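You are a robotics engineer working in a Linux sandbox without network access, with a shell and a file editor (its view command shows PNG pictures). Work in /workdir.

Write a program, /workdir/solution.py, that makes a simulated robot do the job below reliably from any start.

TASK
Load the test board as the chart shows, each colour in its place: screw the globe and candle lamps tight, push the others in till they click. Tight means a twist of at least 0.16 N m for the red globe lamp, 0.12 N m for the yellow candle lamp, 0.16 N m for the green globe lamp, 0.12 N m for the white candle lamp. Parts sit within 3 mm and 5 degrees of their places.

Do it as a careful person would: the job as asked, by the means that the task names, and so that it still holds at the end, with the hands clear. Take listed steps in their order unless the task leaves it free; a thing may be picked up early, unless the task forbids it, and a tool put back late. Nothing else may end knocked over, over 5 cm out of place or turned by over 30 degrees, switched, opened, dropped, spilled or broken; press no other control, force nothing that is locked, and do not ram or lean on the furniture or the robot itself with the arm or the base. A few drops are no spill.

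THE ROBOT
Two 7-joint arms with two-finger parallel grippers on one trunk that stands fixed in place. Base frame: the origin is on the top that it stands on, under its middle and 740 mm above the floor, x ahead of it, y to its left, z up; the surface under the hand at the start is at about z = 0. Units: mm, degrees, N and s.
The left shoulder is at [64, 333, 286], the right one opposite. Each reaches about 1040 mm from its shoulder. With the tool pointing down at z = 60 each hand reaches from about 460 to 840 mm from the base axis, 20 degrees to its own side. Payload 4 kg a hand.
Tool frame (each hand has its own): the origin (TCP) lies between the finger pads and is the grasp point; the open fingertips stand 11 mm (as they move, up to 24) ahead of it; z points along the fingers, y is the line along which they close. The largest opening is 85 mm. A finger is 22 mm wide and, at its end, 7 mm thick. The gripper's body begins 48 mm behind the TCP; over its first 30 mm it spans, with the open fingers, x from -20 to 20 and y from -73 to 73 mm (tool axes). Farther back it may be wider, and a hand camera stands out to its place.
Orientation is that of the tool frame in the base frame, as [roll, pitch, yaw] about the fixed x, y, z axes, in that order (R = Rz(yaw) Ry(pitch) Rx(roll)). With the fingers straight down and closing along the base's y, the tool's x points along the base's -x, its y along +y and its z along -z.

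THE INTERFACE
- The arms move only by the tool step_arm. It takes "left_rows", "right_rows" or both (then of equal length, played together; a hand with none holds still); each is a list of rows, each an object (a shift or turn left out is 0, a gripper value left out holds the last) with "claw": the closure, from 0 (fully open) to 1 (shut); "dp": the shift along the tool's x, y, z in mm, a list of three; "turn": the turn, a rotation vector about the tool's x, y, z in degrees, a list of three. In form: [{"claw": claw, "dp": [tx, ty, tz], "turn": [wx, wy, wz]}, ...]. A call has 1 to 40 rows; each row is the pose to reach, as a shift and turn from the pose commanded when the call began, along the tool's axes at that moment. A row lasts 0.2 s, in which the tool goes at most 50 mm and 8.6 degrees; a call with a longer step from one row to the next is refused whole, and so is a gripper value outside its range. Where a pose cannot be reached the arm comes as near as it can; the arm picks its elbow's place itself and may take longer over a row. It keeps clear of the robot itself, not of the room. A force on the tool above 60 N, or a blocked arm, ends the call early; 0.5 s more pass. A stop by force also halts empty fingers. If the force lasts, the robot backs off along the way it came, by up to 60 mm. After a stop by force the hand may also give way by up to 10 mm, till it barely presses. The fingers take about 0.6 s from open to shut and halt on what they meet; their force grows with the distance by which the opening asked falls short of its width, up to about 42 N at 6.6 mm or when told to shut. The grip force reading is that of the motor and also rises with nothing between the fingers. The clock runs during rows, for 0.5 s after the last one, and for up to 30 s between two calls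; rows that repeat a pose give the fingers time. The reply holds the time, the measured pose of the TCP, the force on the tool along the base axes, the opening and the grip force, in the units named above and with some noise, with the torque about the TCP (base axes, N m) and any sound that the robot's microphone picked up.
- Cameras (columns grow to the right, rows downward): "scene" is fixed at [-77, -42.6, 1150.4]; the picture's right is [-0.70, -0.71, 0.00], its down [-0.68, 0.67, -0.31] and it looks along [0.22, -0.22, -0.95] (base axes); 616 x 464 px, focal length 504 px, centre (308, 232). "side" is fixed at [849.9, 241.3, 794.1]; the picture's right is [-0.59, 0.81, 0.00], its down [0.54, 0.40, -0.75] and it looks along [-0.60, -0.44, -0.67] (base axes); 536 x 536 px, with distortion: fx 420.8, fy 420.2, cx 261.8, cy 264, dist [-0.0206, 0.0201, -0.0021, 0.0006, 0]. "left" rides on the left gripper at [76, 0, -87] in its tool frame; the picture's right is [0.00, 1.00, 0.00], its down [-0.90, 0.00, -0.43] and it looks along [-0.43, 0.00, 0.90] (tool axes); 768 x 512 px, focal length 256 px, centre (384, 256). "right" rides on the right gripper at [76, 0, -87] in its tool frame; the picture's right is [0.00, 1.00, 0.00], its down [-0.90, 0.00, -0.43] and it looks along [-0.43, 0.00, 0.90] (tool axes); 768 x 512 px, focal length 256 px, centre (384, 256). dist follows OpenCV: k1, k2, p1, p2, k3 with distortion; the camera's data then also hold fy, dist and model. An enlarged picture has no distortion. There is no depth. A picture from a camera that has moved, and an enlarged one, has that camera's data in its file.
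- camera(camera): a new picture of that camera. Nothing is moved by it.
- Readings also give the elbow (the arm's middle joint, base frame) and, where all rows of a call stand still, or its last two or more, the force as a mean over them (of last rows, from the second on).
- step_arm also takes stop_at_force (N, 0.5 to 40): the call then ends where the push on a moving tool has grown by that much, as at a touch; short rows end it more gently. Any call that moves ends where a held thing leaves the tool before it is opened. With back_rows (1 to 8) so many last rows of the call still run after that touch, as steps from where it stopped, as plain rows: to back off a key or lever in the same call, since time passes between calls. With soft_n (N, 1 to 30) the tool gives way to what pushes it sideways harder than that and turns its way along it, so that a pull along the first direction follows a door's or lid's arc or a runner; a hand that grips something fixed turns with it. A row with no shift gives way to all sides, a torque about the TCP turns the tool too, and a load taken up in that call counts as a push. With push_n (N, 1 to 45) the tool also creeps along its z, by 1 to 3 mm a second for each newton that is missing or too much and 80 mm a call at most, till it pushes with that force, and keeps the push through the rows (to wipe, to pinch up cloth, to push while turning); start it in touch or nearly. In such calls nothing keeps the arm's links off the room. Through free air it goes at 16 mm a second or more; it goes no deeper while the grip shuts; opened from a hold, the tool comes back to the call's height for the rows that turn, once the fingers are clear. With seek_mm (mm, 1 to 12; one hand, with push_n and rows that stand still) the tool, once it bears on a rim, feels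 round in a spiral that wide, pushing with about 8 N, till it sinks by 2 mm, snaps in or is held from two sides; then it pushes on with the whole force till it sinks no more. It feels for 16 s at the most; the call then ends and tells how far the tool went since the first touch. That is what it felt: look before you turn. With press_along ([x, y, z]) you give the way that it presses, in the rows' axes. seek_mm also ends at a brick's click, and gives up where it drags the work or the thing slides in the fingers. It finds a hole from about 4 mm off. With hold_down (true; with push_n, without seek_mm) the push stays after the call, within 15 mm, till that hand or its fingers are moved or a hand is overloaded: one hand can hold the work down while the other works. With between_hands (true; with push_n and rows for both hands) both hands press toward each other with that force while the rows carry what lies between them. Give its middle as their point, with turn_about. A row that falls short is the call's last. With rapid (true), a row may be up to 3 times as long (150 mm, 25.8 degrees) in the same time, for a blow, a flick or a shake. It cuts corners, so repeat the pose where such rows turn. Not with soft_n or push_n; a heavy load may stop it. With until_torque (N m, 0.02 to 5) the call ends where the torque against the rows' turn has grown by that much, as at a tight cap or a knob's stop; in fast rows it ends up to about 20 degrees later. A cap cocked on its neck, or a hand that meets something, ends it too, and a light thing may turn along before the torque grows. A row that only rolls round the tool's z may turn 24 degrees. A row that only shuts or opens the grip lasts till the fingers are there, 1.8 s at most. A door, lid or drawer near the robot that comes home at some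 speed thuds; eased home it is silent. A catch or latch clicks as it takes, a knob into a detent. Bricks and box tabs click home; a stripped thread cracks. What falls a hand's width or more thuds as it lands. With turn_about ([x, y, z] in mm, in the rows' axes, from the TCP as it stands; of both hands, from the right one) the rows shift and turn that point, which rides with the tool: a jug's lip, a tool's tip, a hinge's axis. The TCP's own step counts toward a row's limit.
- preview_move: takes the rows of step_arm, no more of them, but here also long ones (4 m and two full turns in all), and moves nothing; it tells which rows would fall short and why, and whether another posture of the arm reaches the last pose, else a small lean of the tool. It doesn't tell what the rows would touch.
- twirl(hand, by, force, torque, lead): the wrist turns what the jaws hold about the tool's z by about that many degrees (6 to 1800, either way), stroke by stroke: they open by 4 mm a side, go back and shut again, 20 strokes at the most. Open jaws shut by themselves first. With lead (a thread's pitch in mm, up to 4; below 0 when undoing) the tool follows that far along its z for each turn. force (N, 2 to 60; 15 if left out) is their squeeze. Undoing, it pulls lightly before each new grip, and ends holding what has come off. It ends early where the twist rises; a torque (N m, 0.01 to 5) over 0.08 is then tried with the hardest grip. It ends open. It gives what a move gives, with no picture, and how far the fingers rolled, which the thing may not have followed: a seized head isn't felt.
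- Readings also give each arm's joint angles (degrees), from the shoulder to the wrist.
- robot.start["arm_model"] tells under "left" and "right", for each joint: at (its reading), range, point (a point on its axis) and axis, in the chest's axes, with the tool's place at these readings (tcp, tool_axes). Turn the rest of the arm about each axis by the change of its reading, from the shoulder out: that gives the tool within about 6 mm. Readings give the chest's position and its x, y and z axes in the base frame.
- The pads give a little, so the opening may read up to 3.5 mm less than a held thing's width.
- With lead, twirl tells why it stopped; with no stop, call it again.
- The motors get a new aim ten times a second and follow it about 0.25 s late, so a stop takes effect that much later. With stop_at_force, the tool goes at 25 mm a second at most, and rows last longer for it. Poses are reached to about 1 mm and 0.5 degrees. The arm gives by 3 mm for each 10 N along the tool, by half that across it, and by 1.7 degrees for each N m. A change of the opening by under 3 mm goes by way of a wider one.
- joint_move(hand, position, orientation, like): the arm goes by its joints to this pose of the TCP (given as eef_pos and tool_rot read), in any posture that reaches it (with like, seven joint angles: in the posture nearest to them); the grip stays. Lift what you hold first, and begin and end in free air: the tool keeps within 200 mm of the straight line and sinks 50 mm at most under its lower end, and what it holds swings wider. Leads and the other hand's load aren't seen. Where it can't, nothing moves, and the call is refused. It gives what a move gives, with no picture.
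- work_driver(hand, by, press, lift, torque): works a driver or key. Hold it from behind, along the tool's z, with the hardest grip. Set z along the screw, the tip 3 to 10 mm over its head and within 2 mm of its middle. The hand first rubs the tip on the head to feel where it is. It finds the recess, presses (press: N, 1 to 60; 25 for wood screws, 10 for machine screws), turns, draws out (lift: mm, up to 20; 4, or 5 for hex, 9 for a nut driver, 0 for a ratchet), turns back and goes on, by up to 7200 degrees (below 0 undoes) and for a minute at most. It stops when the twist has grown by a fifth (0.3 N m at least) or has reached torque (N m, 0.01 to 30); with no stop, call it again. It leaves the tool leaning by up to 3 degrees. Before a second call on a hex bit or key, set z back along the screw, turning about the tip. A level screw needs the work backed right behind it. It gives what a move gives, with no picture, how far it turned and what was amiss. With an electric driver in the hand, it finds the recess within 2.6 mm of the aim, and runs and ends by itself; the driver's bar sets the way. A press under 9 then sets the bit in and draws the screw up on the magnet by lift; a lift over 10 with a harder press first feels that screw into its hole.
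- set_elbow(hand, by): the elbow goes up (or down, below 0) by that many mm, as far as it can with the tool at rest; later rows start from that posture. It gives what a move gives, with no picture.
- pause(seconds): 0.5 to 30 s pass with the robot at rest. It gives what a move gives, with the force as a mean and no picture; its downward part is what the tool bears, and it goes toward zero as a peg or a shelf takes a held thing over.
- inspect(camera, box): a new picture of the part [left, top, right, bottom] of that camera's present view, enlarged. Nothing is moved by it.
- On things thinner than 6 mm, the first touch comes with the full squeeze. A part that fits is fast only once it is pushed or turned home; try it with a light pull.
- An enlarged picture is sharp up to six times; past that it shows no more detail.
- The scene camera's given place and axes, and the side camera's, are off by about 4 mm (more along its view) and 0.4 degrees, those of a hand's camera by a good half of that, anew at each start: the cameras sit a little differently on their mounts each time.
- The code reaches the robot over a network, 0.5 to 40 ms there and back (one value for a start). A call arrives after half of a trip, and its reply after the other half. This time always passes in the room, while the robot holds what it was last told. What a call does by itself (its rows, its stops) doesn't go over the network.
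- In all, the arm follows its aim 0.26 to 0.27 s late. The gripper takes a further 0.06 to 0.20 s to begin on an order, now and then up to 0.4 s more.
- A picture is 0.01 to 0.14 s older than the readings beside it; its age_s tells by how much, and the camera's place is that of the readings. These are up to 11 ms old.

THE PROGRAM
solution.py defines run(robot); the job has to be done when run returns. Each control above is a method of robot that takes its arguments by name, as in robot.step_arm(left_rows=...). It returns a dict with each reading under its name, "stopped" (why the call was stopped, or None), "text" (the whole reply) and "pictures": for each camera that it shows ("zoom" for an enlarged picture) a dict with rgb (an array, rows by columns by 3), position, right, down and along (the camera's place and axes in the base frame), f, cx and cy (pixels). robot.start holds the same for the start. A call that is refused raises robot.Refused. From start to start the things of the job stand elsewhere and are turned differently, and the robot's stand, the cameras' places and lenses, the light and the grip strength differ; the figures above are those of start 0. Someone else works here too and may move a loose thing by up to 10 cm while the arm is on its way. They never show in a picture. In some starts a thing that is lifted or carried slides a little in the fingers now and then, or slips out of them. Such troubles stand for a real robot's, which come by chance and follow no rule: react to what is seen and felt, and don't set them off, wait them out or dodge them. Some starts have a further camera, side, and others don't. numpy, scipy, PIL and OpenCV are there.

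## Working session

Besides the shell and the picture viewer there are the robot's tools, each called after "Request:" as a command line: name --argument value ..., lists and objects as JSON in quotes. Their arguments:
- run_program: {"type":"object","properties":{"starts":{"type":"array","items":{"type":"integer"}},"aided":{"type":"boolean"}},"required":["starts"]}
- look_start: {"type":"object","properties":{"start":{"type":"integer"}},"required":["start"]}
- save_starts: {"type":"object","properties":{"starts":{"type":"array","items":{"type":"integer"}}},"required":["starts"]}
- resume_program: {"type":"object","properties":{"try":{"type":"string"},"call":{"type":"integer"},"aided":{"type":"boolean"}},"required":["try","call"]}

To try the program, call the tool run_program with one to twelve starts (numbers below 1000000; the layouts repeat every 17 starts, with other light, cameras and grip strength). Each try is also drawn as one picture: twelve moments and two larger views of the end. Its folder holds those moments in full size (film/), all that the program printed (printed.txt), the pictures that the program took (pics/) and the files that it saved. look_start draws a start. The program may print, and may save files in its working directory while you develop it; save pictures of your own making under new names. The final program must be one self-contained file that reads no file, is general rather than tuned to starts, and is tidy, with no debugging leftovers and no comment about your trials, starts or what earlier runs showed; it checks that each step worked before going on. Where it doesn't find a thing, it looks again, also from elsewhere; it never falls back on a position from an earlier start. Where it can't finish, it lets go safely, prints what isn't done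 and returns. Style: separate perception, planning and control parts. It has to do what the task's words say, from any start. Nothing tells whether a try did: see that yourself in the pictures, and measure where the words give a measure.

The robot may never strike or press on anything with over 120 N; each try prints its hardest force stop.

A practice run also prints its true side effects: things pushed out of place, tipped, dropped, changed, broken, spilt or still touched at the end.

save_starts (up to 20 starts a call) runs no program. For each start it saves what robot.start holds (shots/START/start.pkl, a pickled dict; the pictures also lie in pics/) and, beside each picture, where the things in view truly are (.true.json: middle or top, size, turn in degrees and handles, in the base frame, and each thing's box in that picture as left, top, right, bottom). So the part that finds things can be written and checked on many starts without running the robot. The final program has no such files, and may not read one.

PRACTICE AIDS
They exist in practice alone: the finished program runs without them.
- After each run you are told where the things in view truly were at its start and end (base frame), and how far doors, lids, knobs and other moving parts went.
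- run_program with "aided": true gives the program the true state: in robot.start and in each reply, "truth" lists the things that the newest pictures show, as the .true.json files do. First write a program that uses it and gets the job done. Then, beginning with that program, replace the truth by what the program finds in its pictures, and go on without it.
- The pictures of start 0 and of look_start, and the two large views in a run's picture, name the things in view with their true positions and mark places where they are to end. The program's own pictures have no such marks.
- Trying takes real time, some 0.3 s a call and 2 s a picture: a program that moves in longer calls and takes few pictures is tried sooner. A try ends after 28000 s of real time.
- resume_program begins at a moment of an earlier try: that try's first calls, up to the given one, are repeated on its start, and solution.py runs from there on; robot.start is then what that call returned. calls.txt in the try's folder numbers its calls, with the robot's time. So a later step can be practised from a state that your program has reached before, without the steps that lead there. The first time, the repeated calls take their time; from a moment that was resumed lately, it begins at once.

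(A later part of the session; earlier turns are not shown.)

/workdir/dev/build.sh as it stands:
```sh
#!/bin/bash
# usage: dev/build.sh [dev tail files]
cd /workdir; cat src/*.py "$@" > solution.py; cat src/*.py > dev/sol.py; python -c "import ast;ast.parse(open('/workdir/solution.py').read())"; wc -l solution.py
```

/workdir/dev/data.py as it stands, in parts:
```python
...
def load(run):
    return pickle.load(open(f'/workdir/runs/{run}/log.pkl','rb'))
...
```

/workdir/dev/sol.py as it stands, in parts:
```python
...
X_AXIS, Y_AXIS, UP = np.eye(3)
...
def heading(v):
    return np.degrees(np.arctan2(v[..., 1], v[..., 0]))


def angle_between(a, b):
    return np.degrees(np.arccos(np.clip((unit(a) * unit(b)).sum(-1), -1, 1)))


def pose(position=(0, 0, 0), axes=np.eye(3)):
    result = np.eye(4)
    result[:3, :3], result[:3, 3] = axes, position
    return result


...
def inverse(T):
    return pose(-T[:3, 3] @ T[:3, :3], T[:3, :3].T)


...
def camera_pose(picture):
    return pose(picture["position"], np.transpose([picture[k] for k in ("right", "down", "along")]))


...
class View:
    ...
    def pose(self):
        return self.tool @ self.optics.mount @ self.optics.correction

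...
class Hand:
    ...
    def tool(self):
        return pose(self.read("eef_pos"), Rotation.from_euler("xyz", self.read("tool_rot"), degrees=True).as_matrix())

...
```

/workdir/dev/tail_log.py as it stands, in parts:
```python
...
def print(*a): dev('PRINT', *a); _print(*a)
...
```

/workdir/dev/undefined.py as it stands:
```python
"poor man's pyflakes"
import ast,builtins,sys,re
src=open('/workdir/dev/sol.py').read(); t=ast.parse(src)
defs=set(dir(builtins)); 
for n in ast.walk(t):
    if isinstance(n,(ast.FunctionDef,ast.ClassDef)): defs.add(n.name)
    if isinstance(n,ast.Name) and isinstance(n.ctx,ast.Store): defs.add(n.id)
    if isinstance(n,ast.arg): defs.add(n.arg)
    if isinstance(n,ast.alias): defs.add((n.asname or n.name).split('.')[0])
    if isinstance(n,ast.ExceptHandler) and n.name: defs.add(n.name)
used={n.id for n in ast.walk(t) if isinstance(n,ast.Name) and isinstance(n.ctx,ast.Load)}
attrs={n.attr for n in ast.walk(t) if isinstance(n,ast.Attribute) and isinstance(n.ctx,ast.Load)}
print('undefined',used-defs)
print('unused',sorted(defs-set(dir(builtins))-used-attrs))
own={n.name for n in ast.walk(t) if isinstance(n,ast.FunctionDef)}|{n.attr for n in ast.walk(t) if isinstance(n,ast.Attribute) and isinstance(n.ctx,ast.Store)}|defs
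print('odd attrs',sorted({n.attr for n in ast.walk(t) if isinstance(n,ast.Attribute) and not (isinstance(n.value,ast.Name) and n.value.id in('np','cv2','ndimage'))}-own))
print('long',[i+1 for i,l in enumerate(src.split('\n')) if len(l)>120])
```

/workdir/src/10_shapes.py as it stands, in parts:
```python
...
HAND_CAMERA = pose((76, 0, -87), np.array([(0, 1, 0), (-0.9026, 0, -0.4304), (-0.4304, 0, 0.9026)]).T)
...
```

```bash
cd /workdir; cat src/74_loader.py src/78_run.py src/28_measure.py
```

```text
@dataclass(eq=False)
class Load:
    """A lamp in a hand."""
    hand: Hand
    lamp: Lamp
    hold: Hold
    held: np.ndarray        # the lamp's pose in the tool's frame

    @property
    def pose(self):
        return self.hand.tool @ self.held

    def tool_for(self, T):
        return T @ inverse(self.held)


class Loader:
    """Puts lamps into their sockets."""

    def __init__(self, cell, scout):
        self.cell, self.scout, self.world, self.eyes = cell, scout, cell.world, cell.eyes
        self.load = None

    def advance(self, lamp):
        """Does the next step for a lamp. A setback may leave it anywhere on the way."""
        if lamp.pose is None:
            self.scout.find_again(lamp)
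            height = self.world.height_in_socket(lamp)
            if height is not None:
                lamp.done, lamp.threaded = lamp.felt_home and height < 4, bool(lamp.kind.lead) and stands(lamp.pose)
                lamp.pose = raised(self.world.seat(lamp), max(height, 0)) if lamp.done or lamp.threaded else lamp.pose
        elif lamp.threaded:
            self.screw_home(lamp)
        else:
            self.bring(lamp)

    def bring(self, lamp):
        """Takes a lamp to its socket, or to a place from which it can be taken there."""
        lamp.felt_home = False
        hand = self.cell.nearest_hand([lamp.pose[:3, 3], self.world.seat(lamp)[:3, 3]])
        views = self.scout.examine(hand, lamp)
        transfer = self.plan(lamp, (hand.side, self.cell.other(hand).side))
        if transfer and transfer.side != hand.side:
            transfer = self.plan(lamp, (transfer.side,)) or self.plan(lamp, (hand.side,))
        if not transfer:
            lamp.blocked = self.cell.hands[self.cell.active].stuck = True
            raise Setback(f"no way was found to move the {lamp}")
        self.pick(self.cell.hands[transfer.side], lamp, transfer.grip, views)
        for other in self.world.lamps:
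            other.blocked = False
        if not transfer.into_socket:
            lamp.tries += 1
            self.set_down(transfer.target)
            return
        self.carry(transfer.target, lamp.socket)
        if lamp.kind.lead:
            self.start_thread(transfer.target)
        else:
            self.plug_in(transfer.target)

    def plan(self, lamp, sides):
        """Engages the first of some hands, and plans a transfer of a lamp by one of them."""
        hand = self.cell.engage(sides[0])
        other, parked = self.cell.other(hand), hand.model.solids(plan_parking(self.world, hand.model).joints)
        routers = {hand.side: self.cell.router(hand, [lamp], lamp.socket),
                   other.side: Router(self.world, other.model, parked, [lamp], lamp.socket)}
        return plan_transfer(self.world, lamp, routers, {hand.side: hand.state, other.side: other.state}, sides)

    def go(self, hand, router, goal, load=None, opening=None):
        path = router.way_to(replace(hand.state, opening=opening or hand.opening), goal, load)
        if not path:
            hand.stuck = True
            raise Setback("no clear way was found")
        hand.travel(path, opening)

    def pick(self, hand, lamp, grip, views):
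        """Comes down on a lamp, measuring it again on the way, closes the jaws on it and lifts it."""
        planned = lamp.pose @ grip.tool

        def measure_again():
            views.append(self.eyes.zoom(hand.side, lamp.points))
            self.scout.check_presence(lamp, views[-1])
            self.scout.measure(lamp, views)
            change = inverse(planned) @ lamp.pose @ grip.tool
            if norm(change[:3, 3]) > 6 or norm(turn_vector(change)) > 10:
                raise Setback(f"the {lamp} is not quite where it was")

        self.go(hand, self.cell.router(hand), above_lamp(lamp.kind, lamp.pose, grip), opening=grip.opening)
        measure_again()
        hand.settle(above_lamp(lamp.kind, lamp.pose, grip), within=1.5, tries=1)
        if hand.feel_to(lamp.pose @ grip.tool) > 4:
            raise Setback(f"the hand met something on its way to the {lamp}")
        measure_again()
        hand.settle(lamp.pose @ grip.tool, within=0.8)
        if not hand.is_at(lamp.pose @ grip.tool, 3.0):
            raise Setback(f"the hand did not get to the {lamp}")
        held = inverse(hand.tool) @ lamp.pose
        hand.set_opening(0)
        if not hand.holds(grip.hold.width):
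            hand.set_opening(grip.opening)
            lamp.lose()
            raise Setback(f"the fingers did not close on the {lamp} as they should")
        self.load = Load(hand, lamp, grip.hold, held_between_pads(held, grip))
        if hand.feel_to(way_out(hand.tool, LIFT), force=12) > 6:
            self.check_grip()
            self.let_go(lamp.pose)
            lamp.lose()
            raise Setback(f"the {lamp} did not come free")
        self.look_at_load()

    def check_grip(self):
        if not self.load.hand.holds(self.load.hold.width):
            raise Setback(f"the {self.load.lamp} is not in the fingers as it should be")

    def look_at_load(self):
        """Measures how the lamp sits in the fingers."""
        load = self.load
        self.check_grip()
        view = self.eyes.zoom(load.hand.side, place(load.pose, load.lamp.kind.corners), 16)
        quality, held = measure_held(self.world, load.lamp, load.hold, view, load.held)
        if quality > POOR_FIT:
            load.held = held

    def carry(self, target, socket=None):
        load = self.load
        router = self.cell.router(load.hand, [load.lamp], socket)
        self.go(load.hand, router, raised(load.tool_for(target), HOVER), place(load.held, load.lamp.kind.skin))

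    def enter(self, target):
        """Lowers the held lamp toward a pose in its socket until it touches; returns how far above that it stops."""
        load = self.load
        self.look_at_load()
        goal = load.tool_for(target)
        above = raised(goal, load.lamp.kind.socket_top - target[2, 3] + 6)
        load.hand.move_to(above)
        load.hand.settle(above)
        load.hand.feel_to(raised(goal, -6), step=2.5)
        self.check_grip()
        return load.pose[2, 3] - target[2, 3]

    def withdraw(self, target):
        hand = self.load.hand
        hand.move_to(raised(hand.tool, target[2, 3] + HOVER - 10 - self.load.pose[2, 3]))

    def plug_in(self, target):
        """Pushes the held lamp in until it clicks. If it stays on the rim, it feels for the opening."""
        hand, lamp = self.load.hand, self.load.lamp
        for seek in (3, 3, 5, 5):
            hand.sounds = ""
            if self.enter(target) < 3.5 or "snap" in hand.sounds:
                hand.press_down(PRESS_FORCE)
            if "snap" not in hand.sounds:
                hand.press_down(PRESS_FORCE, seek_mm=seek)
            if "snap" in hand.sounds:
                lamp.felt_home = True
                self.let_go(target)
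                self.confirm(hand, lamp)
                return
            self.withdraw(target)
        raise Setback(f"the {lamp} did not click in")

    def start_thread(self, target):
        """Sets the held lamp into its socket and turns it so that its thread takes."""
        hand, lamp = self.load.hand, self.load.lamp
        for seek in (0, 0) if lamp.tries < 2 else (0, 4, 4):
            if self.enter(target) > 5 and seek:
                hand.press_down(8, seek_mm=seek)
            if self.load.pose[2, 3] - target[2, 3] <= 5:
                break
            self.withdraw(target)
        else:
            raise Setback(f"the {lamp} did not go into its socket")
        path = plan_catch(self.cell.router(hand, [lamp], lamp.socket), hand.state, target, lamp.kind.lead)
        if path:
            hand.play(hand.rows(path), until_torque=0.15)
        lamp.threaded = True
        self.let_go(raised(target, -lamp.kind.lead * len(path) / 60))

    def screw_home(self, lamp):
        """Turns a lamp whose thread has taken, stroke by stroke, until it is tight."""
        hand, kind = self.cell.hands[self.cell.active], lamp.kind
        if angle_between(hand.tool[:3, 2], -UP) > 8 or norm(hand.tool[:3, 3] - place(lamp.pose, kind.heart)) > 30:
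            hand = self.reach_round(lamp)
        width, router = kind.holds[0].width, self.cell.router(hand, [lamp], lamp.socket)
        for stroke in range(9):
            hand.settle(screwing_pose(hand.model, lamp, hand.model.roll(hand.tool)), within=1.5, tries=1)
            hand.roll_by(-roll_room(router, hand.state, -1))
            hand.settle(screwing_pose(hand.model, lamp, hand.model.roll(hand.tool)), within=0.8, tries=2)
            hand.set_opening(width - SCREWING_SQUEEZE if stroke < 5 else 0)
            start = hand.model.roll(hand.tool)
            present = hand.holds(width) and hand.opening > width - SCREWING_SQUEEZE + 1.2
            lamp.felt_home = present and hand.tighten(roll_room(router, hand.state, 1), kind.lead, 2 * kind.tight)
            sunk = kind.lead * (hand.model.roll(hand.tool) - start) / 360
            lamp.pose = raised(lamp.pose, -min(sunk, lamp.pose[2, 3] - SEAT_HEIGHT))
            hand.set_opening(width + RELEASE_GAP)
            if lamp.felt_home:
                lamp.pose = self.world.seat(lamp)
                self.confirm(hand, lamp)
                return
            if not present:
                break
        lamp.lose()
        raise Setback(f"the {lamp} did not get tight")

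    def reach_round(self, lamp):
        """Puts the open jaws of a hand round a lamp in its socket, from straight above."""
        self.cell.hands[self.cell.active].rise()
        hand = self.cell.nearest_hand([lamp.pose[:3, 3]])
        opening, router = lamp.kind.holds[0].width + 22, self.cell.router(hand, [lamp], lamp.socket)
        goal = max((screwing_pose(hand.model, lamp, roll) for roll in (-90, -60, -120, -30, 0, 30, 60, 90)),
                   key=lambda tool: router.clearance([tool], opening, limit=6.0))
        self.go(hand, self.cell.router(hand), raised(goal, 60), opening=opening)
        self.scout.check_presence(lamp, self.eyes.zoom(hand.side, lamp.points))
        hand.settle(raised(goal, 60), within=1.5, tries=1)
        if hand.feel_to(goal) > 4:
            lamp.lose()
            raise Setback(f"the hand met something on its way to the {lamp}")
        return hand

    def let_go(self, T):
        """Opens the jaws on the held lamp, which is now in a pose."""
        load, self.load = self.load, None
        load.lamp.pose = T
        load.hand.set_opening(load.hold.width + RELEASE_GAP)

    def confirm(self, hand, lamp):
        """Takes the hand up, and looks whether the lamp is home in its socket."""
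        hand.rise()
        lamp.done = stands_there(self.world, lamp, self.eyes.zoom(hand.side, lamp.points))
        if not lamp.done:
            lamp.lose()
            raise Setback(f"the {lamp} does not look home in its socket")

    def set_down(self, target):
        """Lowers the held lamp onto the bench and lets go of it."""
        hand = self.load.hand
        self.carry(target)
        self.look_at_load()
        goal = self.load.tool_for(target)
        hand.move_to(raised(goal, 10))
        hand.settle(raised(goal, 10))
        hand.feel_to(raised(goal, -5), force=2.5, step=1.5)
        self.let_go(target)
        hand.rise()

    def recover(self):
        """After a setback: puts down what is held, takes the hands up, and frees an arm that is stuck."""
        load = self.load
        for _ in range(2):
            if self.load and load.hand.holds(load.hold.width):
                with contextlib.suppress(Setback):
                    load.hand.rise()
                    router = self.cell.router(load.hand, [load.lamp])
                    target = plan_putting_down(self.world, load.lamp, router, load.hand.state, load.held)
                    self.set_down(load.lamp.pose if target is None else target)
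        if self.load:
            self.load = None
            load.lamp.lose(load.hand.tool[:3, 3])
            with contextlib.suppress(Setback):
                if load.hand.opening > 3:
                    load.hand.feel_to(raised(load.hand.tool, -150))
                load.hand.set_opening(load.hold.width + RELEASE_GAP)
        for hand in self.cell.hands.values():
            with contextlib.suppress(Setback):
                hand.rise()
                if hand.stuck:
                    self.cell.park(hand)


def next_lamp(cell):
    """The lamp to work on. Lost ones are found first. Threads come before plugs, but before both come lamps that are
    in the way. Those that lie or are hard to reach come first, while there is most room. Troublesome ones wait."""
    world = cell.world
    blocked = [lamp for lamp in world.lamps if lamp.blocked and lamp.pose is not None]

    def rank(lamp):
        troubled = lamp.tries >= MANY_TRIES
        if lamp.pose is None:
            return troubled, -1
        in_the_way = lamp.tries < FEW_TRIES and world.lies_by_threads(lamp)
        in_the_way |= any(norm(other.points - lamp.points[:, None]).min() < 80 for other in blocked)
        ends = [lamp.pose[:3, 3], world.seat(lamp)[:3, 3]]
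        side = likely_side(cell.models, ends, cell.active)
        return (troubled, lamp.blocked, not lamp.threaded, not in_the_way, not lamp.kind.lead, stands(lamp.pose),
                arm_effort(cell.models[side], ends) < 1.1, side != cell.active)

    return min((lamp for lamp in world.lamps if not lamp.done and lamp.tries < MOST_TRIES), key=rank, default=None)


def load_board(cell):
    scout = Scout(cell)
    loader = Loader(cell, scout)

    def attempt(step, *arguments):
        try:
            step(*arguments)
        except (Setback, ValueError) as setback:       # the second is a fit or a plan that fails numerically
            print(f"Setback: {setback}.")
            loader.recover()
            return False
        return True

    if any(attempt(scout.survey) for _ in range(4)):
        while lamp := next_lamp(cell):
            if not attempt(loader.advance, lamp):
                lamp.tries += 1
            if not next_lamp(cell):
                attempt(scout.check_board)
    for hand in cell.hands.values():
        attempt(cell.park, hand)


def run(robot):
    cell = Cell(robot)
    load_board(cell)
    left = [str(lamp) for lamp in cell.world.lamps if not lamp.done]
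    print("Not done: " + ", ".join(left) + "." if left else "All lamps are in their sockets.")
def well_seen(view, points):
    """Whether a view shows points clearly, from near enough and from above."""
    around = view.project(points)[:, None] + 15 / view.pixel_size(points.mean(0)) * grid((-1, 1), (-1, 1))
    steep = angle_between(view.eye - points, UP) < 58
    return (view.lookup(around) > 0).all(1) & steep & (place(inverse(view.pose), points)[:, 2] < 600)


def presence(world, lamp, view):
    """How well a view shows a lamp where it is thought to be: about 1 if it is there, below 0 if not,
    and 0 if that place is out of sight."""
    labels = visible_labels(lamp, lamp.pose, view, obstacles_around(world, lamp))
    return np.mean([suits(finish, lamp.colour)[label] for finish, label in labels] or [0.0])


def measure_lamp(world, lamp, views):
    """Refines the pose of a lamp on the bench from close views. Returns (quality of the fit, pose).
    The quality is no better than what the newest view shows."""
    obstacles, leans = obstacles_around(world, lamp), 12.0 * (not plumb(lamp.pose))
    roll = 0.0 if lamp.kind.lead or lamp.kind.plug_top else 15.0
    quality, T = fit_lamp(lamp, views, lamp.pose, obstacles, (4, 4, 3, leans, leans, roll), axes=lamp.pose[:3, :3])
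    newest = lamp_edges(views[-1], lamp, T, obstacles, 1.0)
    return min(quality, 1.5 * newest.agreement(T).mean()) if newest else quality, straightened(T, lamp.kind.heart)


def plug_points(lamp):
    points = lamp.kind.surface[0]
    return place(lamp.pose, points[(points[:, 2] > 3) & (points[:, 2] < lamp.kind.plug_top)][:12])


def off_edge(T, eyes):
    """By how many degrees cameras miss seeing the plug of a lamp in a pose edge-on."""
    return wrap(heading(place(inverse(T), eyes)), 180)


def find_plug(lamp, T, views, obstacles):
    """Turns a round lamp about its axis until its plug fits the views, each of which may see it shifted a little.
    Returns (how clear that is, pose)."""
    seen = [fit_lamp(lamp, [view], T, obstacles, (1.5, 1.5, 1.5, 0, 0, 0), (2.5, 1.5, 1))[1] for view in views]

    def score(view, S):
        edges = lamp_edges(view, lamp, S, obstacles, 0.8)
        return (edges.agreement(S) - 0.3)[edges.points[:, 2] < lamp.kind.plug_top].sum() if edges else 0.0

    yaws = np.arange(0, 180, 7.5)
    scores = [sum(score(view, S @ turn(UP * yaw)) for view, S in zip(views, seen)) for yaw in yaws]
    scores = ndimage.gaussian_filter1d(scores, 0.7, mode="wrap")
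    best = yaws[scores.argmax()]
    clearness = scores.max() - scores[np.abs(wrap(yaws - best, 180)) > 25].max()
    return clearness, T @ turn(UP * (best + plug_turn(lamp, seen @ turn(UP * best), views, obstacles)))


def plug_turn(lamp, seen, views, obstacles):
    """By how much a round lamp is turned from the poses in which some views see it, going by the edges of its base.
    Views that see the plug edge-on count most."""
    def poses(v):
        return [pose(0.7 * shift) @ S @ turn(UP * 10 * v[0]) for S, shift in zip(seen, v[1:].reshape(-1, 3))]

    values = np.zeros(1 + 3 * len(views))
    shares = [0.3 + 0.7 * np.cos(np.radians(off_edge(S, view.eye))) ** 2 for view, S in zip(views, seen)]
    for reach in (1.0, 1.0, 0.8, 0.6):
        edges = [lamp_edges(view, lamp, S, obstacles, reach, spacing=0.6) for view, S in zip(views, poses(values))]

        def residuals(v):
            return np.concatenate([v] + [share * e.residuals(S)[e.points[:, 2] < lamp.kind.plug_top + 14]
                                         for e, S, share in zip(edges, poses(v), shares) if e])

        values = least_squares(residuals, values, max_nfev=8).x
    return 10 * values[0]


def measure_held(world, lamp, hold, view, held):
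    """Refines the pose of a held lamp in the tool's frame. Returns (quality of the fit, pose).
    The lamp is taken to have slid, swung or turned between the pads only if the view clearly says so."""
    obstacles, T, axes = Obstacles(world.solids(without=[lamp])), view.tool @ held, view.tool[:3, :3]
    ways = [(0.05, UP)] + [(0.09, axes[:, 2])] * bool(axes[2, 2] > -0.95)
    starts = [(doubt, pose(way * slide) @ T) for doubt, way in ways for slide in (-12, -9, -6, -3, 3, 6, 9, 12)]
    starts += [(0.12, turn(axes[:, 1] * angle, view.tool[:3, 3]) @ T) for angle in (-14, -9, -4, 4, 9, 14)]
    if hold.directions and not hold.flat:
        starts += [(0.03, T @ turn(UP * sign * angle)) for angle in range(4, 25, 3) for sign in (1, -1)]
    fits = []
    for doubt, start in [(0.0, T)] + starts:
        spread = (0.7, 0.3, 1, 0.5, 1, 0.7) if doubt else (0.5, 0.3, 0.5, 0.5, 0.7, 0.7)
        quality, S = fit_lamp(lamp, [view], start, obstacles, spread, (2, 1) if doubt else (1.5, 1, 1), axes)
        edges = lamp_edges(view, lamp, S, obstacles, 1.0)
        fits.append((len(edges.points) if edges else 0, doubt, quality, S))
    most = max(map(first, fits)) + 30
    _, _, quality, S = max(fits, key=lambda fit: (fit[2] - POOR_FIT) * fit[0] / most - 0.8 * fit[1])
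    return quality, inverse(view.tool) @ S


def stands_there(world, lamp, view):
    """Whether a view shows a lamp in its socket upright and as deep as it is thought to be."""
    obstacles = obstacles_around(world, lamp)
    there, _ = fit_lamp(lamp, [view], lamp.pose, obstacles, (0.5, 0.5, 0.7, 0.7, 0.7, 3), (1.5, 1, 1))
    quality, T = fit_lamp(lamp, [view], lamp.pose, obstacles, (0.5, 0.5, 6, 1.5, 1.5, 3))
    if there > max(0.85 * quality, POOR_FIT):
        return True
    return quality > POOR_FIT and norm(T[:3, 3] - lamp.pose[:3, 3]) < 4.5 and angle_between(T[:3, 2], UP) < 4
```

```bash
cd /workdir/dev; cat job.py | head -30; cat > w8.py <<'E'
"tool poses at the pictures of a clean run: run first last"
from job import *
run=sys.argv[1]; a,b=int(sys.argv[2]),int(sys.argv[3])
d=f'/workdir/runs/{run}/'; fs=[f for f in sorted(glob.glob(d+'pics/*.png'),key=lambda f:int(os.path.basename(f).split('_')[0])) if '/000_' not in f]
pc=[c for c in (l.split() for l in open(d+'calls.txt')) if c[-1] in('camera','inspect')]
for f,c in zip(fs,pc):
    if 'scene' in f or not a<=int(c[0])<=b: continue
    p=json.load(open(f[:-3]+'json')); tool=pose(p['position'],Rotation.from_matrix(camera_pose(p)[:3,:3]).as_matrix())@inverse(HAND_CAMERA)
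    print(os.path.basename(f),'call',c[0],c[1],'tcp',tool[:3,3],'lean %.0f'%angle_between(tool[:3,2],-UP),'jaws %.0f'%heading(tool[:3,1]), {k:v for k,v in p.items() if k in('camera','of','age_s')})
E
python w8.py 030_start241 385 520; ls ../runs/030_start241/film
```

```text
from data import *
from sol import *
import sol, os
np.set_printoptions(precision=1,suppress=True,linewidth=200)
class J:
    def __init__(s,run):
        s.dir=f'/workdir/data/{run}' if os.path.isdir(f'/workdir/data/{run}') else f'/workdir/runs/{run}'; s.D=D=pickle.load(open(s.dir+'/job.pkl','rb')); s.log=D['log']; s.by={l['n']:l for l in s.log}
        s.M={k:ArmModel(D['start'],k) for k in SIDES}; s.w=w=World([s.M[k].column for k in SIDES]); w.board,w.chart,w.crate,w.carriers=D['world']
        s.op={k:Optics(**{'mount':HAND_CAMERA if k!='scene' else camera_pose([l for l in s.log if l['cam']=='scene'][0]['pic']),**v}) for k,v in D['optics'].items()}; s.L={l.colour:l for l in w.lamps}
        for l,f in zip(s.log,[f for f in sorted(glob.glob(s.dir+'/pics/*.png'),key=lambda f:int(os.path.basename(f).split('_')[0])) if '/000_' not in f]): l['file']=f
        for l in w.lamps: l.socket=D['sockets'][l.colour]
    def rgb(s,l): return cv2.imread(l['file'])[:,:,::-1].copy()
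    def view(s,n):
        l=s.by[n]; st=l['state']; c=l['cam']; arms=[]
        for k in SIDES:
            so=s.M[k].solids(np.array(st[k+'_joint angles'])); arms+=so if k!=c else so[:2]
        v=View(dict(l['pic'],rgb=s.rgb(l)),s.op[c],arms,*((tool_of(st,c),min(st[c+'_width'],85)) if c!='scene' else ())); v.n=n; v.cam=c; v.l=l
        if c!='scene': v.reading=tool_of(st,c)
        return v
    def at(s,n):
        for l in s.w.lamps: l.pose=s.by[n]['lamps'][l.colour]
    def truth(s,n,col):
        for t in s.by[n]['state'].get('truth',[]):
            if t['name'].startswith(col) and t['name'].endswith('lamp'): return t
    def true_pose(s,n,col):
        t=s.truth(n,col); k=s.L[col].kind
        return t and flat_pose(*t['centre'][:2],t['yaw'],t['foot_top_z'][0])
def crop_on(v,lamp,T,draw=True,size=384,edges=None,pad=8):
    px=v.project(place(T,lamp.kind.corners)); c=(px.min(0)+px.max(0))/2; k=size/(np.ptp(px,axis=0).max()+2*pad/v.pixel_size(T[:3,3]))
    M=np.array([[k,0,size/2-k*c[0]],[0,k,size/2-k*c[1]]]); a=cv2.warpAffine(v.rgb,M,(size,size),flags=cv2.INTER_CUBIC)
430_zoom.png call 387 604.6 tcp [  52. -168.   77.] lean 24 jaws -129 {'age_s': 0.1}
433_zoom.png call 390 609.3 tcp [252.9 291.9 124. ] lean 24 jaws -60 {'age_s': 0.112}
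443_zoom.png call 399 619.7 tcp [252.5 292.5 155.5] lean 24 jaws -60 {'age_s': 0.093}
448_right.png call 404 629.5 tcp [152.2 192.6 159.4] lean 0 jaws -100 {'age_s': 0.1}
449_zoom.png call 405 629.6 tcp [152.2 192.6 159.4] lean 0 jaws -100 {'age_s': 0.117}
452_zoom.png call 408 631.6 tcp [286.8 295.5 157.7] lean 0 jaws -50 {'age_s': 0.107}
455_zoom.png call 411 637.3 tcp [209.8  83.9 239.5] lean 0 jaws 100 {'age_s': 0.115}
464_zoom.png call 419 652.0 tcp [118.9 432.5  85.4] lean 36 jaws -25 {'age_s': 0.119}
468_zoom.png call 423 655.3 tcp [149.5 575.3 339.3] lean 0 jaws -20 {'age_s': 0.092}
471_zoom.png call 426 658.5 tcp [280.4 711.5 338.7] lean 0 jaws -120 {'age_s': 0.109}
474_zoom.png call 429 660.7 tcp [138.  763.7 340.3] lean 0 jaws -100 {'age_s': 0.116}
477_zoom.png call 432 664.5 tcp [428.2 769.7 340.3] lean 0 jaws -100 {'age_s': 0.12}
483_right.png call 438 678.2 tcp [211.3  83.1 160.1] lean 0 jaws 100 {'age_s': 0.122}
484_zoom.png call 439 678.2 tcp [211.3  83.1 160.1] lean 0 jaws 100 {'age_s': 0.095}
488_zoom.png call 442 682.4 tcp [392.6 245.1 158.2] lean 0 jaws -30 {'age_s': 0.104}
491_zoom.png call 445 684.6 tcp [210.5  83.3 160.1] lean 0 jaws -80 {'age_s': 0.095}
494_zoom.png call 448 689.1 tcp [210.4  83.1 158.9] lean 0 jaws -80 {'age_s': 0.11}
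498_zoom.png call 452 694.6 tcp [159.8 354.4  84.4] lean 30 jaws -110 {'age_s': 0.101}
505_zoom.png call 459 709.0 tcp [441.6 550.  338.8] lean 0 jaws 30 {'age_s': 0.114}
508_zoom.png call 462 710.5 tcp [537.  413.8 341.5] lean 0 jaws 10 {'age_s': 0.094}
511_zoom.png call 465 715.1 tcp [105.6  74.6 337.2] lean 0 jaws -110 {'age_s': 0.106}
518_right.png call 471 728.4 tcp [211.3  84.1 160. ] lean 0 jaws 100 {'age_s': 0.107}
519_zoom.png call 472 728.5 tcp [211.3  84.1 160. ] lean 0 jaws 100 {'age_s': 0.09}
522_zoom.png call 475 732.5 tcp [392.9 244.3 158.6] lean 0 jaws -30 {'age_s': 0.105}
525_zoom.png call 478 733.6 tcp [346.1 168.7 159.8] lean 0 jaws -30 {'age_s': 0.091}
528_zoom.png call 481 738.1 tcp [370.3 206.6 159.2] lean 0 jaws -30 {'age_s': 0.093}
535_zoom.png call 488 751.3 tcp [157.6 381.2  78.8] lean 33 jaws -95 {'age_s': 0.1}
538_zoom.png call 491 754.9 tcp [155.  366.8  44.4] lean 33 jaws -94 {'age_s': 0.091}
543_zoom.png call 495 760.1 tcp [155.4 373.1  61.5] lean 32 jaws -94 {'age_s': 0.118}
546_zoom.png call 498 763.2 tcp [145.  588.   85.8] lean 32 jaws -96 {'age_s': 0.114}
555_left.png call 507 773.5 tcp [372.4 700.9 159.1] lean 0 jaws -130 {'age_s': 0.101}
556_zoom.png call 508 773.5 tcp [372.4 700.9 159.2] lean 0 jaws -130 {'age_s': 0.097}
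559_zoom.png call 511 776.7 tcp [360.4 384.8 158.2] lean 0 jaws 160 {'age_s': 0.114}
563_zoom.png call 515 783.3 tcp [210.9 743.  159.3] lean 0 jaws -20 {'age_s': 0.12}
566_zoom.png call 518 789.6 tcp [225.9 784.9 160.6] lean 0 jaws 70 {'age_s': 0.102}
00_0s.png
01_35s.png
02_66s.png
03_119s.png
04_174s.png
05_247s.png
06_305s.png
07_424s.png
08_582s.png
09_760s.png
10_844s.png
11_958s.png
```

```bash
cd /workdir; python - <<'E'
import cv2,numpy as np
d='runs/030_start241/pics/'
ims=[cv2.resize(cv2.imread(d+f),(600,400),interpolation=cv2.INTER_AREA) for f in ('448_right.png','455_zoom.png','464_zoom.png','468_zoom.png','483_right.png','498_zoom.png')]
cv2.imwrite('v/a.png',np.vstack([np.hstack(ims[i:i+2]) for i in (0,2,4)]))
E
```

```text
(no output)
```

View /workdir/v/a.png

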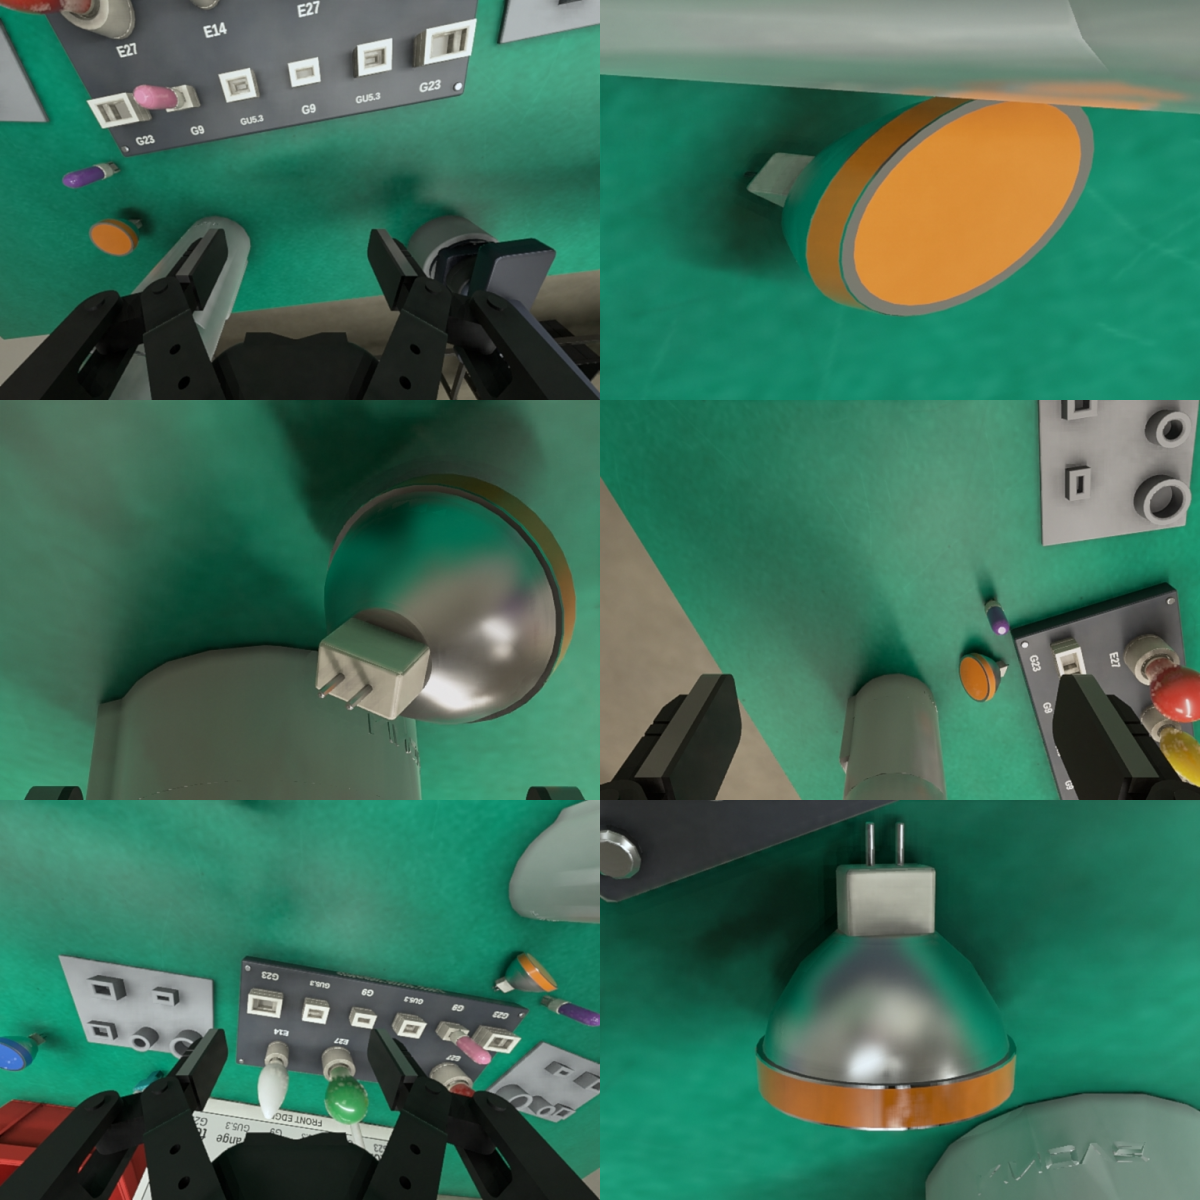

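```bash
cd /workdir; cat dev/two.sh; diff -r bak/src_1720 src; cd dev; time ./two.sh g1.py 0 1 2 3 4 5 6 7 8 9 10 11 12 13 14 15 16 2>&1 | cut -c1-200 | tail -60
```

```text
#!/bin/bash
cd /workdir; dev/build.sh >/dev/null; cd dev; export OMP_NUM_THREADS=1 OPENBLAS_NUM_THREADS=1
s=$1; shift; a=(); b=(); i=0; for x in "$@"; do if ((i%2)); then b+=($x); else a+=($x); fi; i=$((i+1)); done
python $s "${a[@]}" > ../v/o1.txt 2>&1 & python $s "${b[@]}" > ../v/o2.txt 2>&1; wait; cat ../v/o1.txt ../v/o2.txt
diff -r bak/src_1720/10_shapes.py src/10_shapes.py
135c135
<     holds=[Hold(12.4, (78, 60), (90, 270), flat=True), Hold(27, (78, 60), (0, 180), cost=0.5),
---
>     holds=[Hold(12.4, (78, 60), (90, 270), flat=True), Hold(27, (78, 60), (0, 180), cost=0.9),
diff -r bak/src_1720/28_measure.py src/28_measure.py
71c71
< def measure_held(world, lamp, view, held):
---
> def measure_held(world, lamp, hold, view, held):
73c73
<     The lamp is taken to have slid or swung between the pads only if the view clearly says so."""
---
>     The lamp is taken to have slid, swung or turned between the pads only if the view clearly says so."""
77a78,79
>     if hold.directions and not hold.flat:
>         starts += [(0.03, T @ turn(UP * sign * angle)) for angle in range(4, 25, 3) for sign in (1, -1)]
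diff -r bak/src_1720/74_loader.py src/74_loader.py
120c120
<         quality, held = measure_held(self.world, load.lamp, view, load.held)
---
>         quality, held = measure_held(self.world, load.lamp, load.hold, view, load.held)
0 by-250 red:r0c0.3 gre:r0c0.3 yel:r0c0.2 whi:r0c0.2 blu:r12c0.5 tea:r24c0.8 pin:r12c0.4 bla:r0c0.0 ora:l12c1.6 pur:l12c0.7 1s
2 by-50 whi:r45c3.6 red:r0c0.2 yel:r0c0.3 gre:l0c0.3 ora:r12c0.4 blu:r12c0.4 pur:r0c0.1 bla:r0c0.1 pin:l0c0.0 tea:l36c2.4 1s
4 by-150 whi*:r110c4.0->[ 479. -660.]T96 whi*:r36c3.9 red:r0c0.3 gre:r0c0.2 yel:l0c0.3 tea:r12c1.3 blu:r12c0.4 pin:r0c0.1 bla:r0c0.2 ora:l12c0.7 pur:l0c0.2 2s
6 by-250 red:r0c0.2 gre:r0c0.3 yel:r12c1.6 whi:r0c0.2 blu:r12c0.5 tea:r24c1.0 pin:r12c0.4 bla:l54c6.7 ora:l12c1.0 pur:l0c0.1 5s
8 by250 red:l0c0.3 gre:l0c0.3 yel:l0c0.3 whi:l0c0.2 pur:l12c0.5 bla:l24c0.8 ora:l12c0.4 tea:l0c0.2 blu:r12c0.5 pin:r12c0.5 1s
10 by50 red:r0c0.3 gre:r24c2.2 yel:l0c0.3 whi:l0c0.3 bla:l12c0.5 ora:r24c1.8 pin:r0c0.1 pur:l0c0.5 blu:l12c0.7 tea:r0c0.0 1s
12 by150 red*:r12c3.6 whi:l0c0.3 gre:l0c0.2 yel:l0c0.3 ora:l12c0.5 pur:l0c0.1 tea:l0c0.0 blu:r12c0.5 pin:r0c0.2 bla:l12c1.3 5s
14 by150 gre:r24c2.6 whi:l0c0.2 red:l12c1.6 yel:l0c0.3 bla*:l90c3.7->[472. 640.]T93 bla*:l45c4.7->[450. 650.]T0 blu:l24c1.1 bla:l24c1.6 ora:l12c0.4 pur:l0c0.0 pin:r0c0.0 tea:r0c0.2 13s
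16 by0 whi:r24c2.2 red:r0c0.3 yel:r0c0.2 gre:l0c0.3 blu*:r90c3.0->[ 202. -448.]T64 blu*:r24c2.4 pur:r36c2.2 ora:l12c0.4 pin:l0c0.2 tea:l0c0.1 bla:r24c1.5 2s
1 by-150 pin*:r90c3.3->[ 188. -599.]T90 whi:r36c2.9 red:r0c0.3 gre:r0c0.3 yel:l0c0.3 pin*:r45c4.7 blu:r12c0.3 bla:l0c0.1 ora:l12c0.4 pur:l0c0.0 tea:l0c0.5 3s
3 by200 gre*:r45c5.5 yel:l12c1.8 red:l0c0.2 whi:l12c1.6 pin:l24c1.0 ora:l36c1.5 pur:r24c1.5 bla:r12c1.0 blu:r12c0.3 tea:r0c0.2 2s
5 by200 bla*:l90c6.9->[407. 716.]T93 red:l0c0.3 gre:l0c0.3 whi:l0c0.3 yel:r0c0.5 bla*:l45c5.5->[ 250. -300.]T0 ora:l12c0.6 bla:l12c2.1 pur:l12c0.5 tea:r0c0.1 blu:r12c0.5 pin:r0c0.2 7s
7 by50 red:l0c0.3 yel:l0c0.3 gre:r0c0.2 whi:r0c0.3 bla:r0c0.3 tea:r0c0.0 blu:l24c1.1 ora:l12c0.4 pin:l0c0.1 pur:l0c0.2 1s
9 by-150 red*:l24c2.7 gre:r0c0.2 whi:r0c0.3 yel:l0c0.3 blu:l12c1.4 tea:r12c1.5 pin:r0c0.0 pur:r12c0.9 ora:l12c0.4 bla:l0c0.1 1s
11 by100 red:l0c0.3 gre:l0c0.3 yel:l0c0.4 whi:r0c0.3 tea*:l63c6.0->[ 200. -400.]T0 bla:l24c0.8 tea:r24c0.8 pin:r0c0.0 blu:l12c0.4 ora:l12c0.5 pur:l0c0.1 2s
13 by-50 yel:l24c2.4 red:l0c0.3 gre:r24c2.5 whi:r0c0.3 tea:r12c0.4 blu:r12c0.5 ora:l12c0.5 pin:l12c0.5 pur:l0c0.2 bla:l0c0.2 1s
15 by50 gre*:l36c4.8 red:r12c1.8 whi:r0c0.3 yel:l0c0.3 pur:l24c0.8 bla:l12c0.5 blu:r12c0.5 ora:r12c0.4 pin:l0c0.2 tea:l0c0.1 1s
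real	0m31.660s
user	0m49.326s
sys	0m0.315s
```

```bash
cd /workdir; dev/build.sh; cd dev; python undefined.py; cd ..; md5sum solution.py; rm -rf bak/src_1745; cp -r src bak/src_1745
```

```text
2598 solution.py
undefined set()
unused ['_', '__init__', '__str__', 'run']
odd attrs ['Counter', 'Refused', 'append', 'argmax', 'as_euler', 'as_matrix', 'as_rotvec', 'astype', 'cached_property', 'choice', 'clip', 'default_rng', 'dirichlet', 'equations', 'from_euler', 'from_matrix', 'from_rotvec', 'get', 'heapify', 'heappop', 'heappush', 'inspect', 'islice', 'items', 'join', 'lru_cache', 'mean', 'ndim', 'normal', 'permutations', 'pop', 'prod', 'product', 'ravel', 'reshape', 'shape', 'simplices', 'solve', 'suppress', 'takewhile', 'tee', 'tobytes', 'tolist', 'uniform', 'update']
long []
5f1fa03cb1c91210f32a10a65e75735e  solution.py
```

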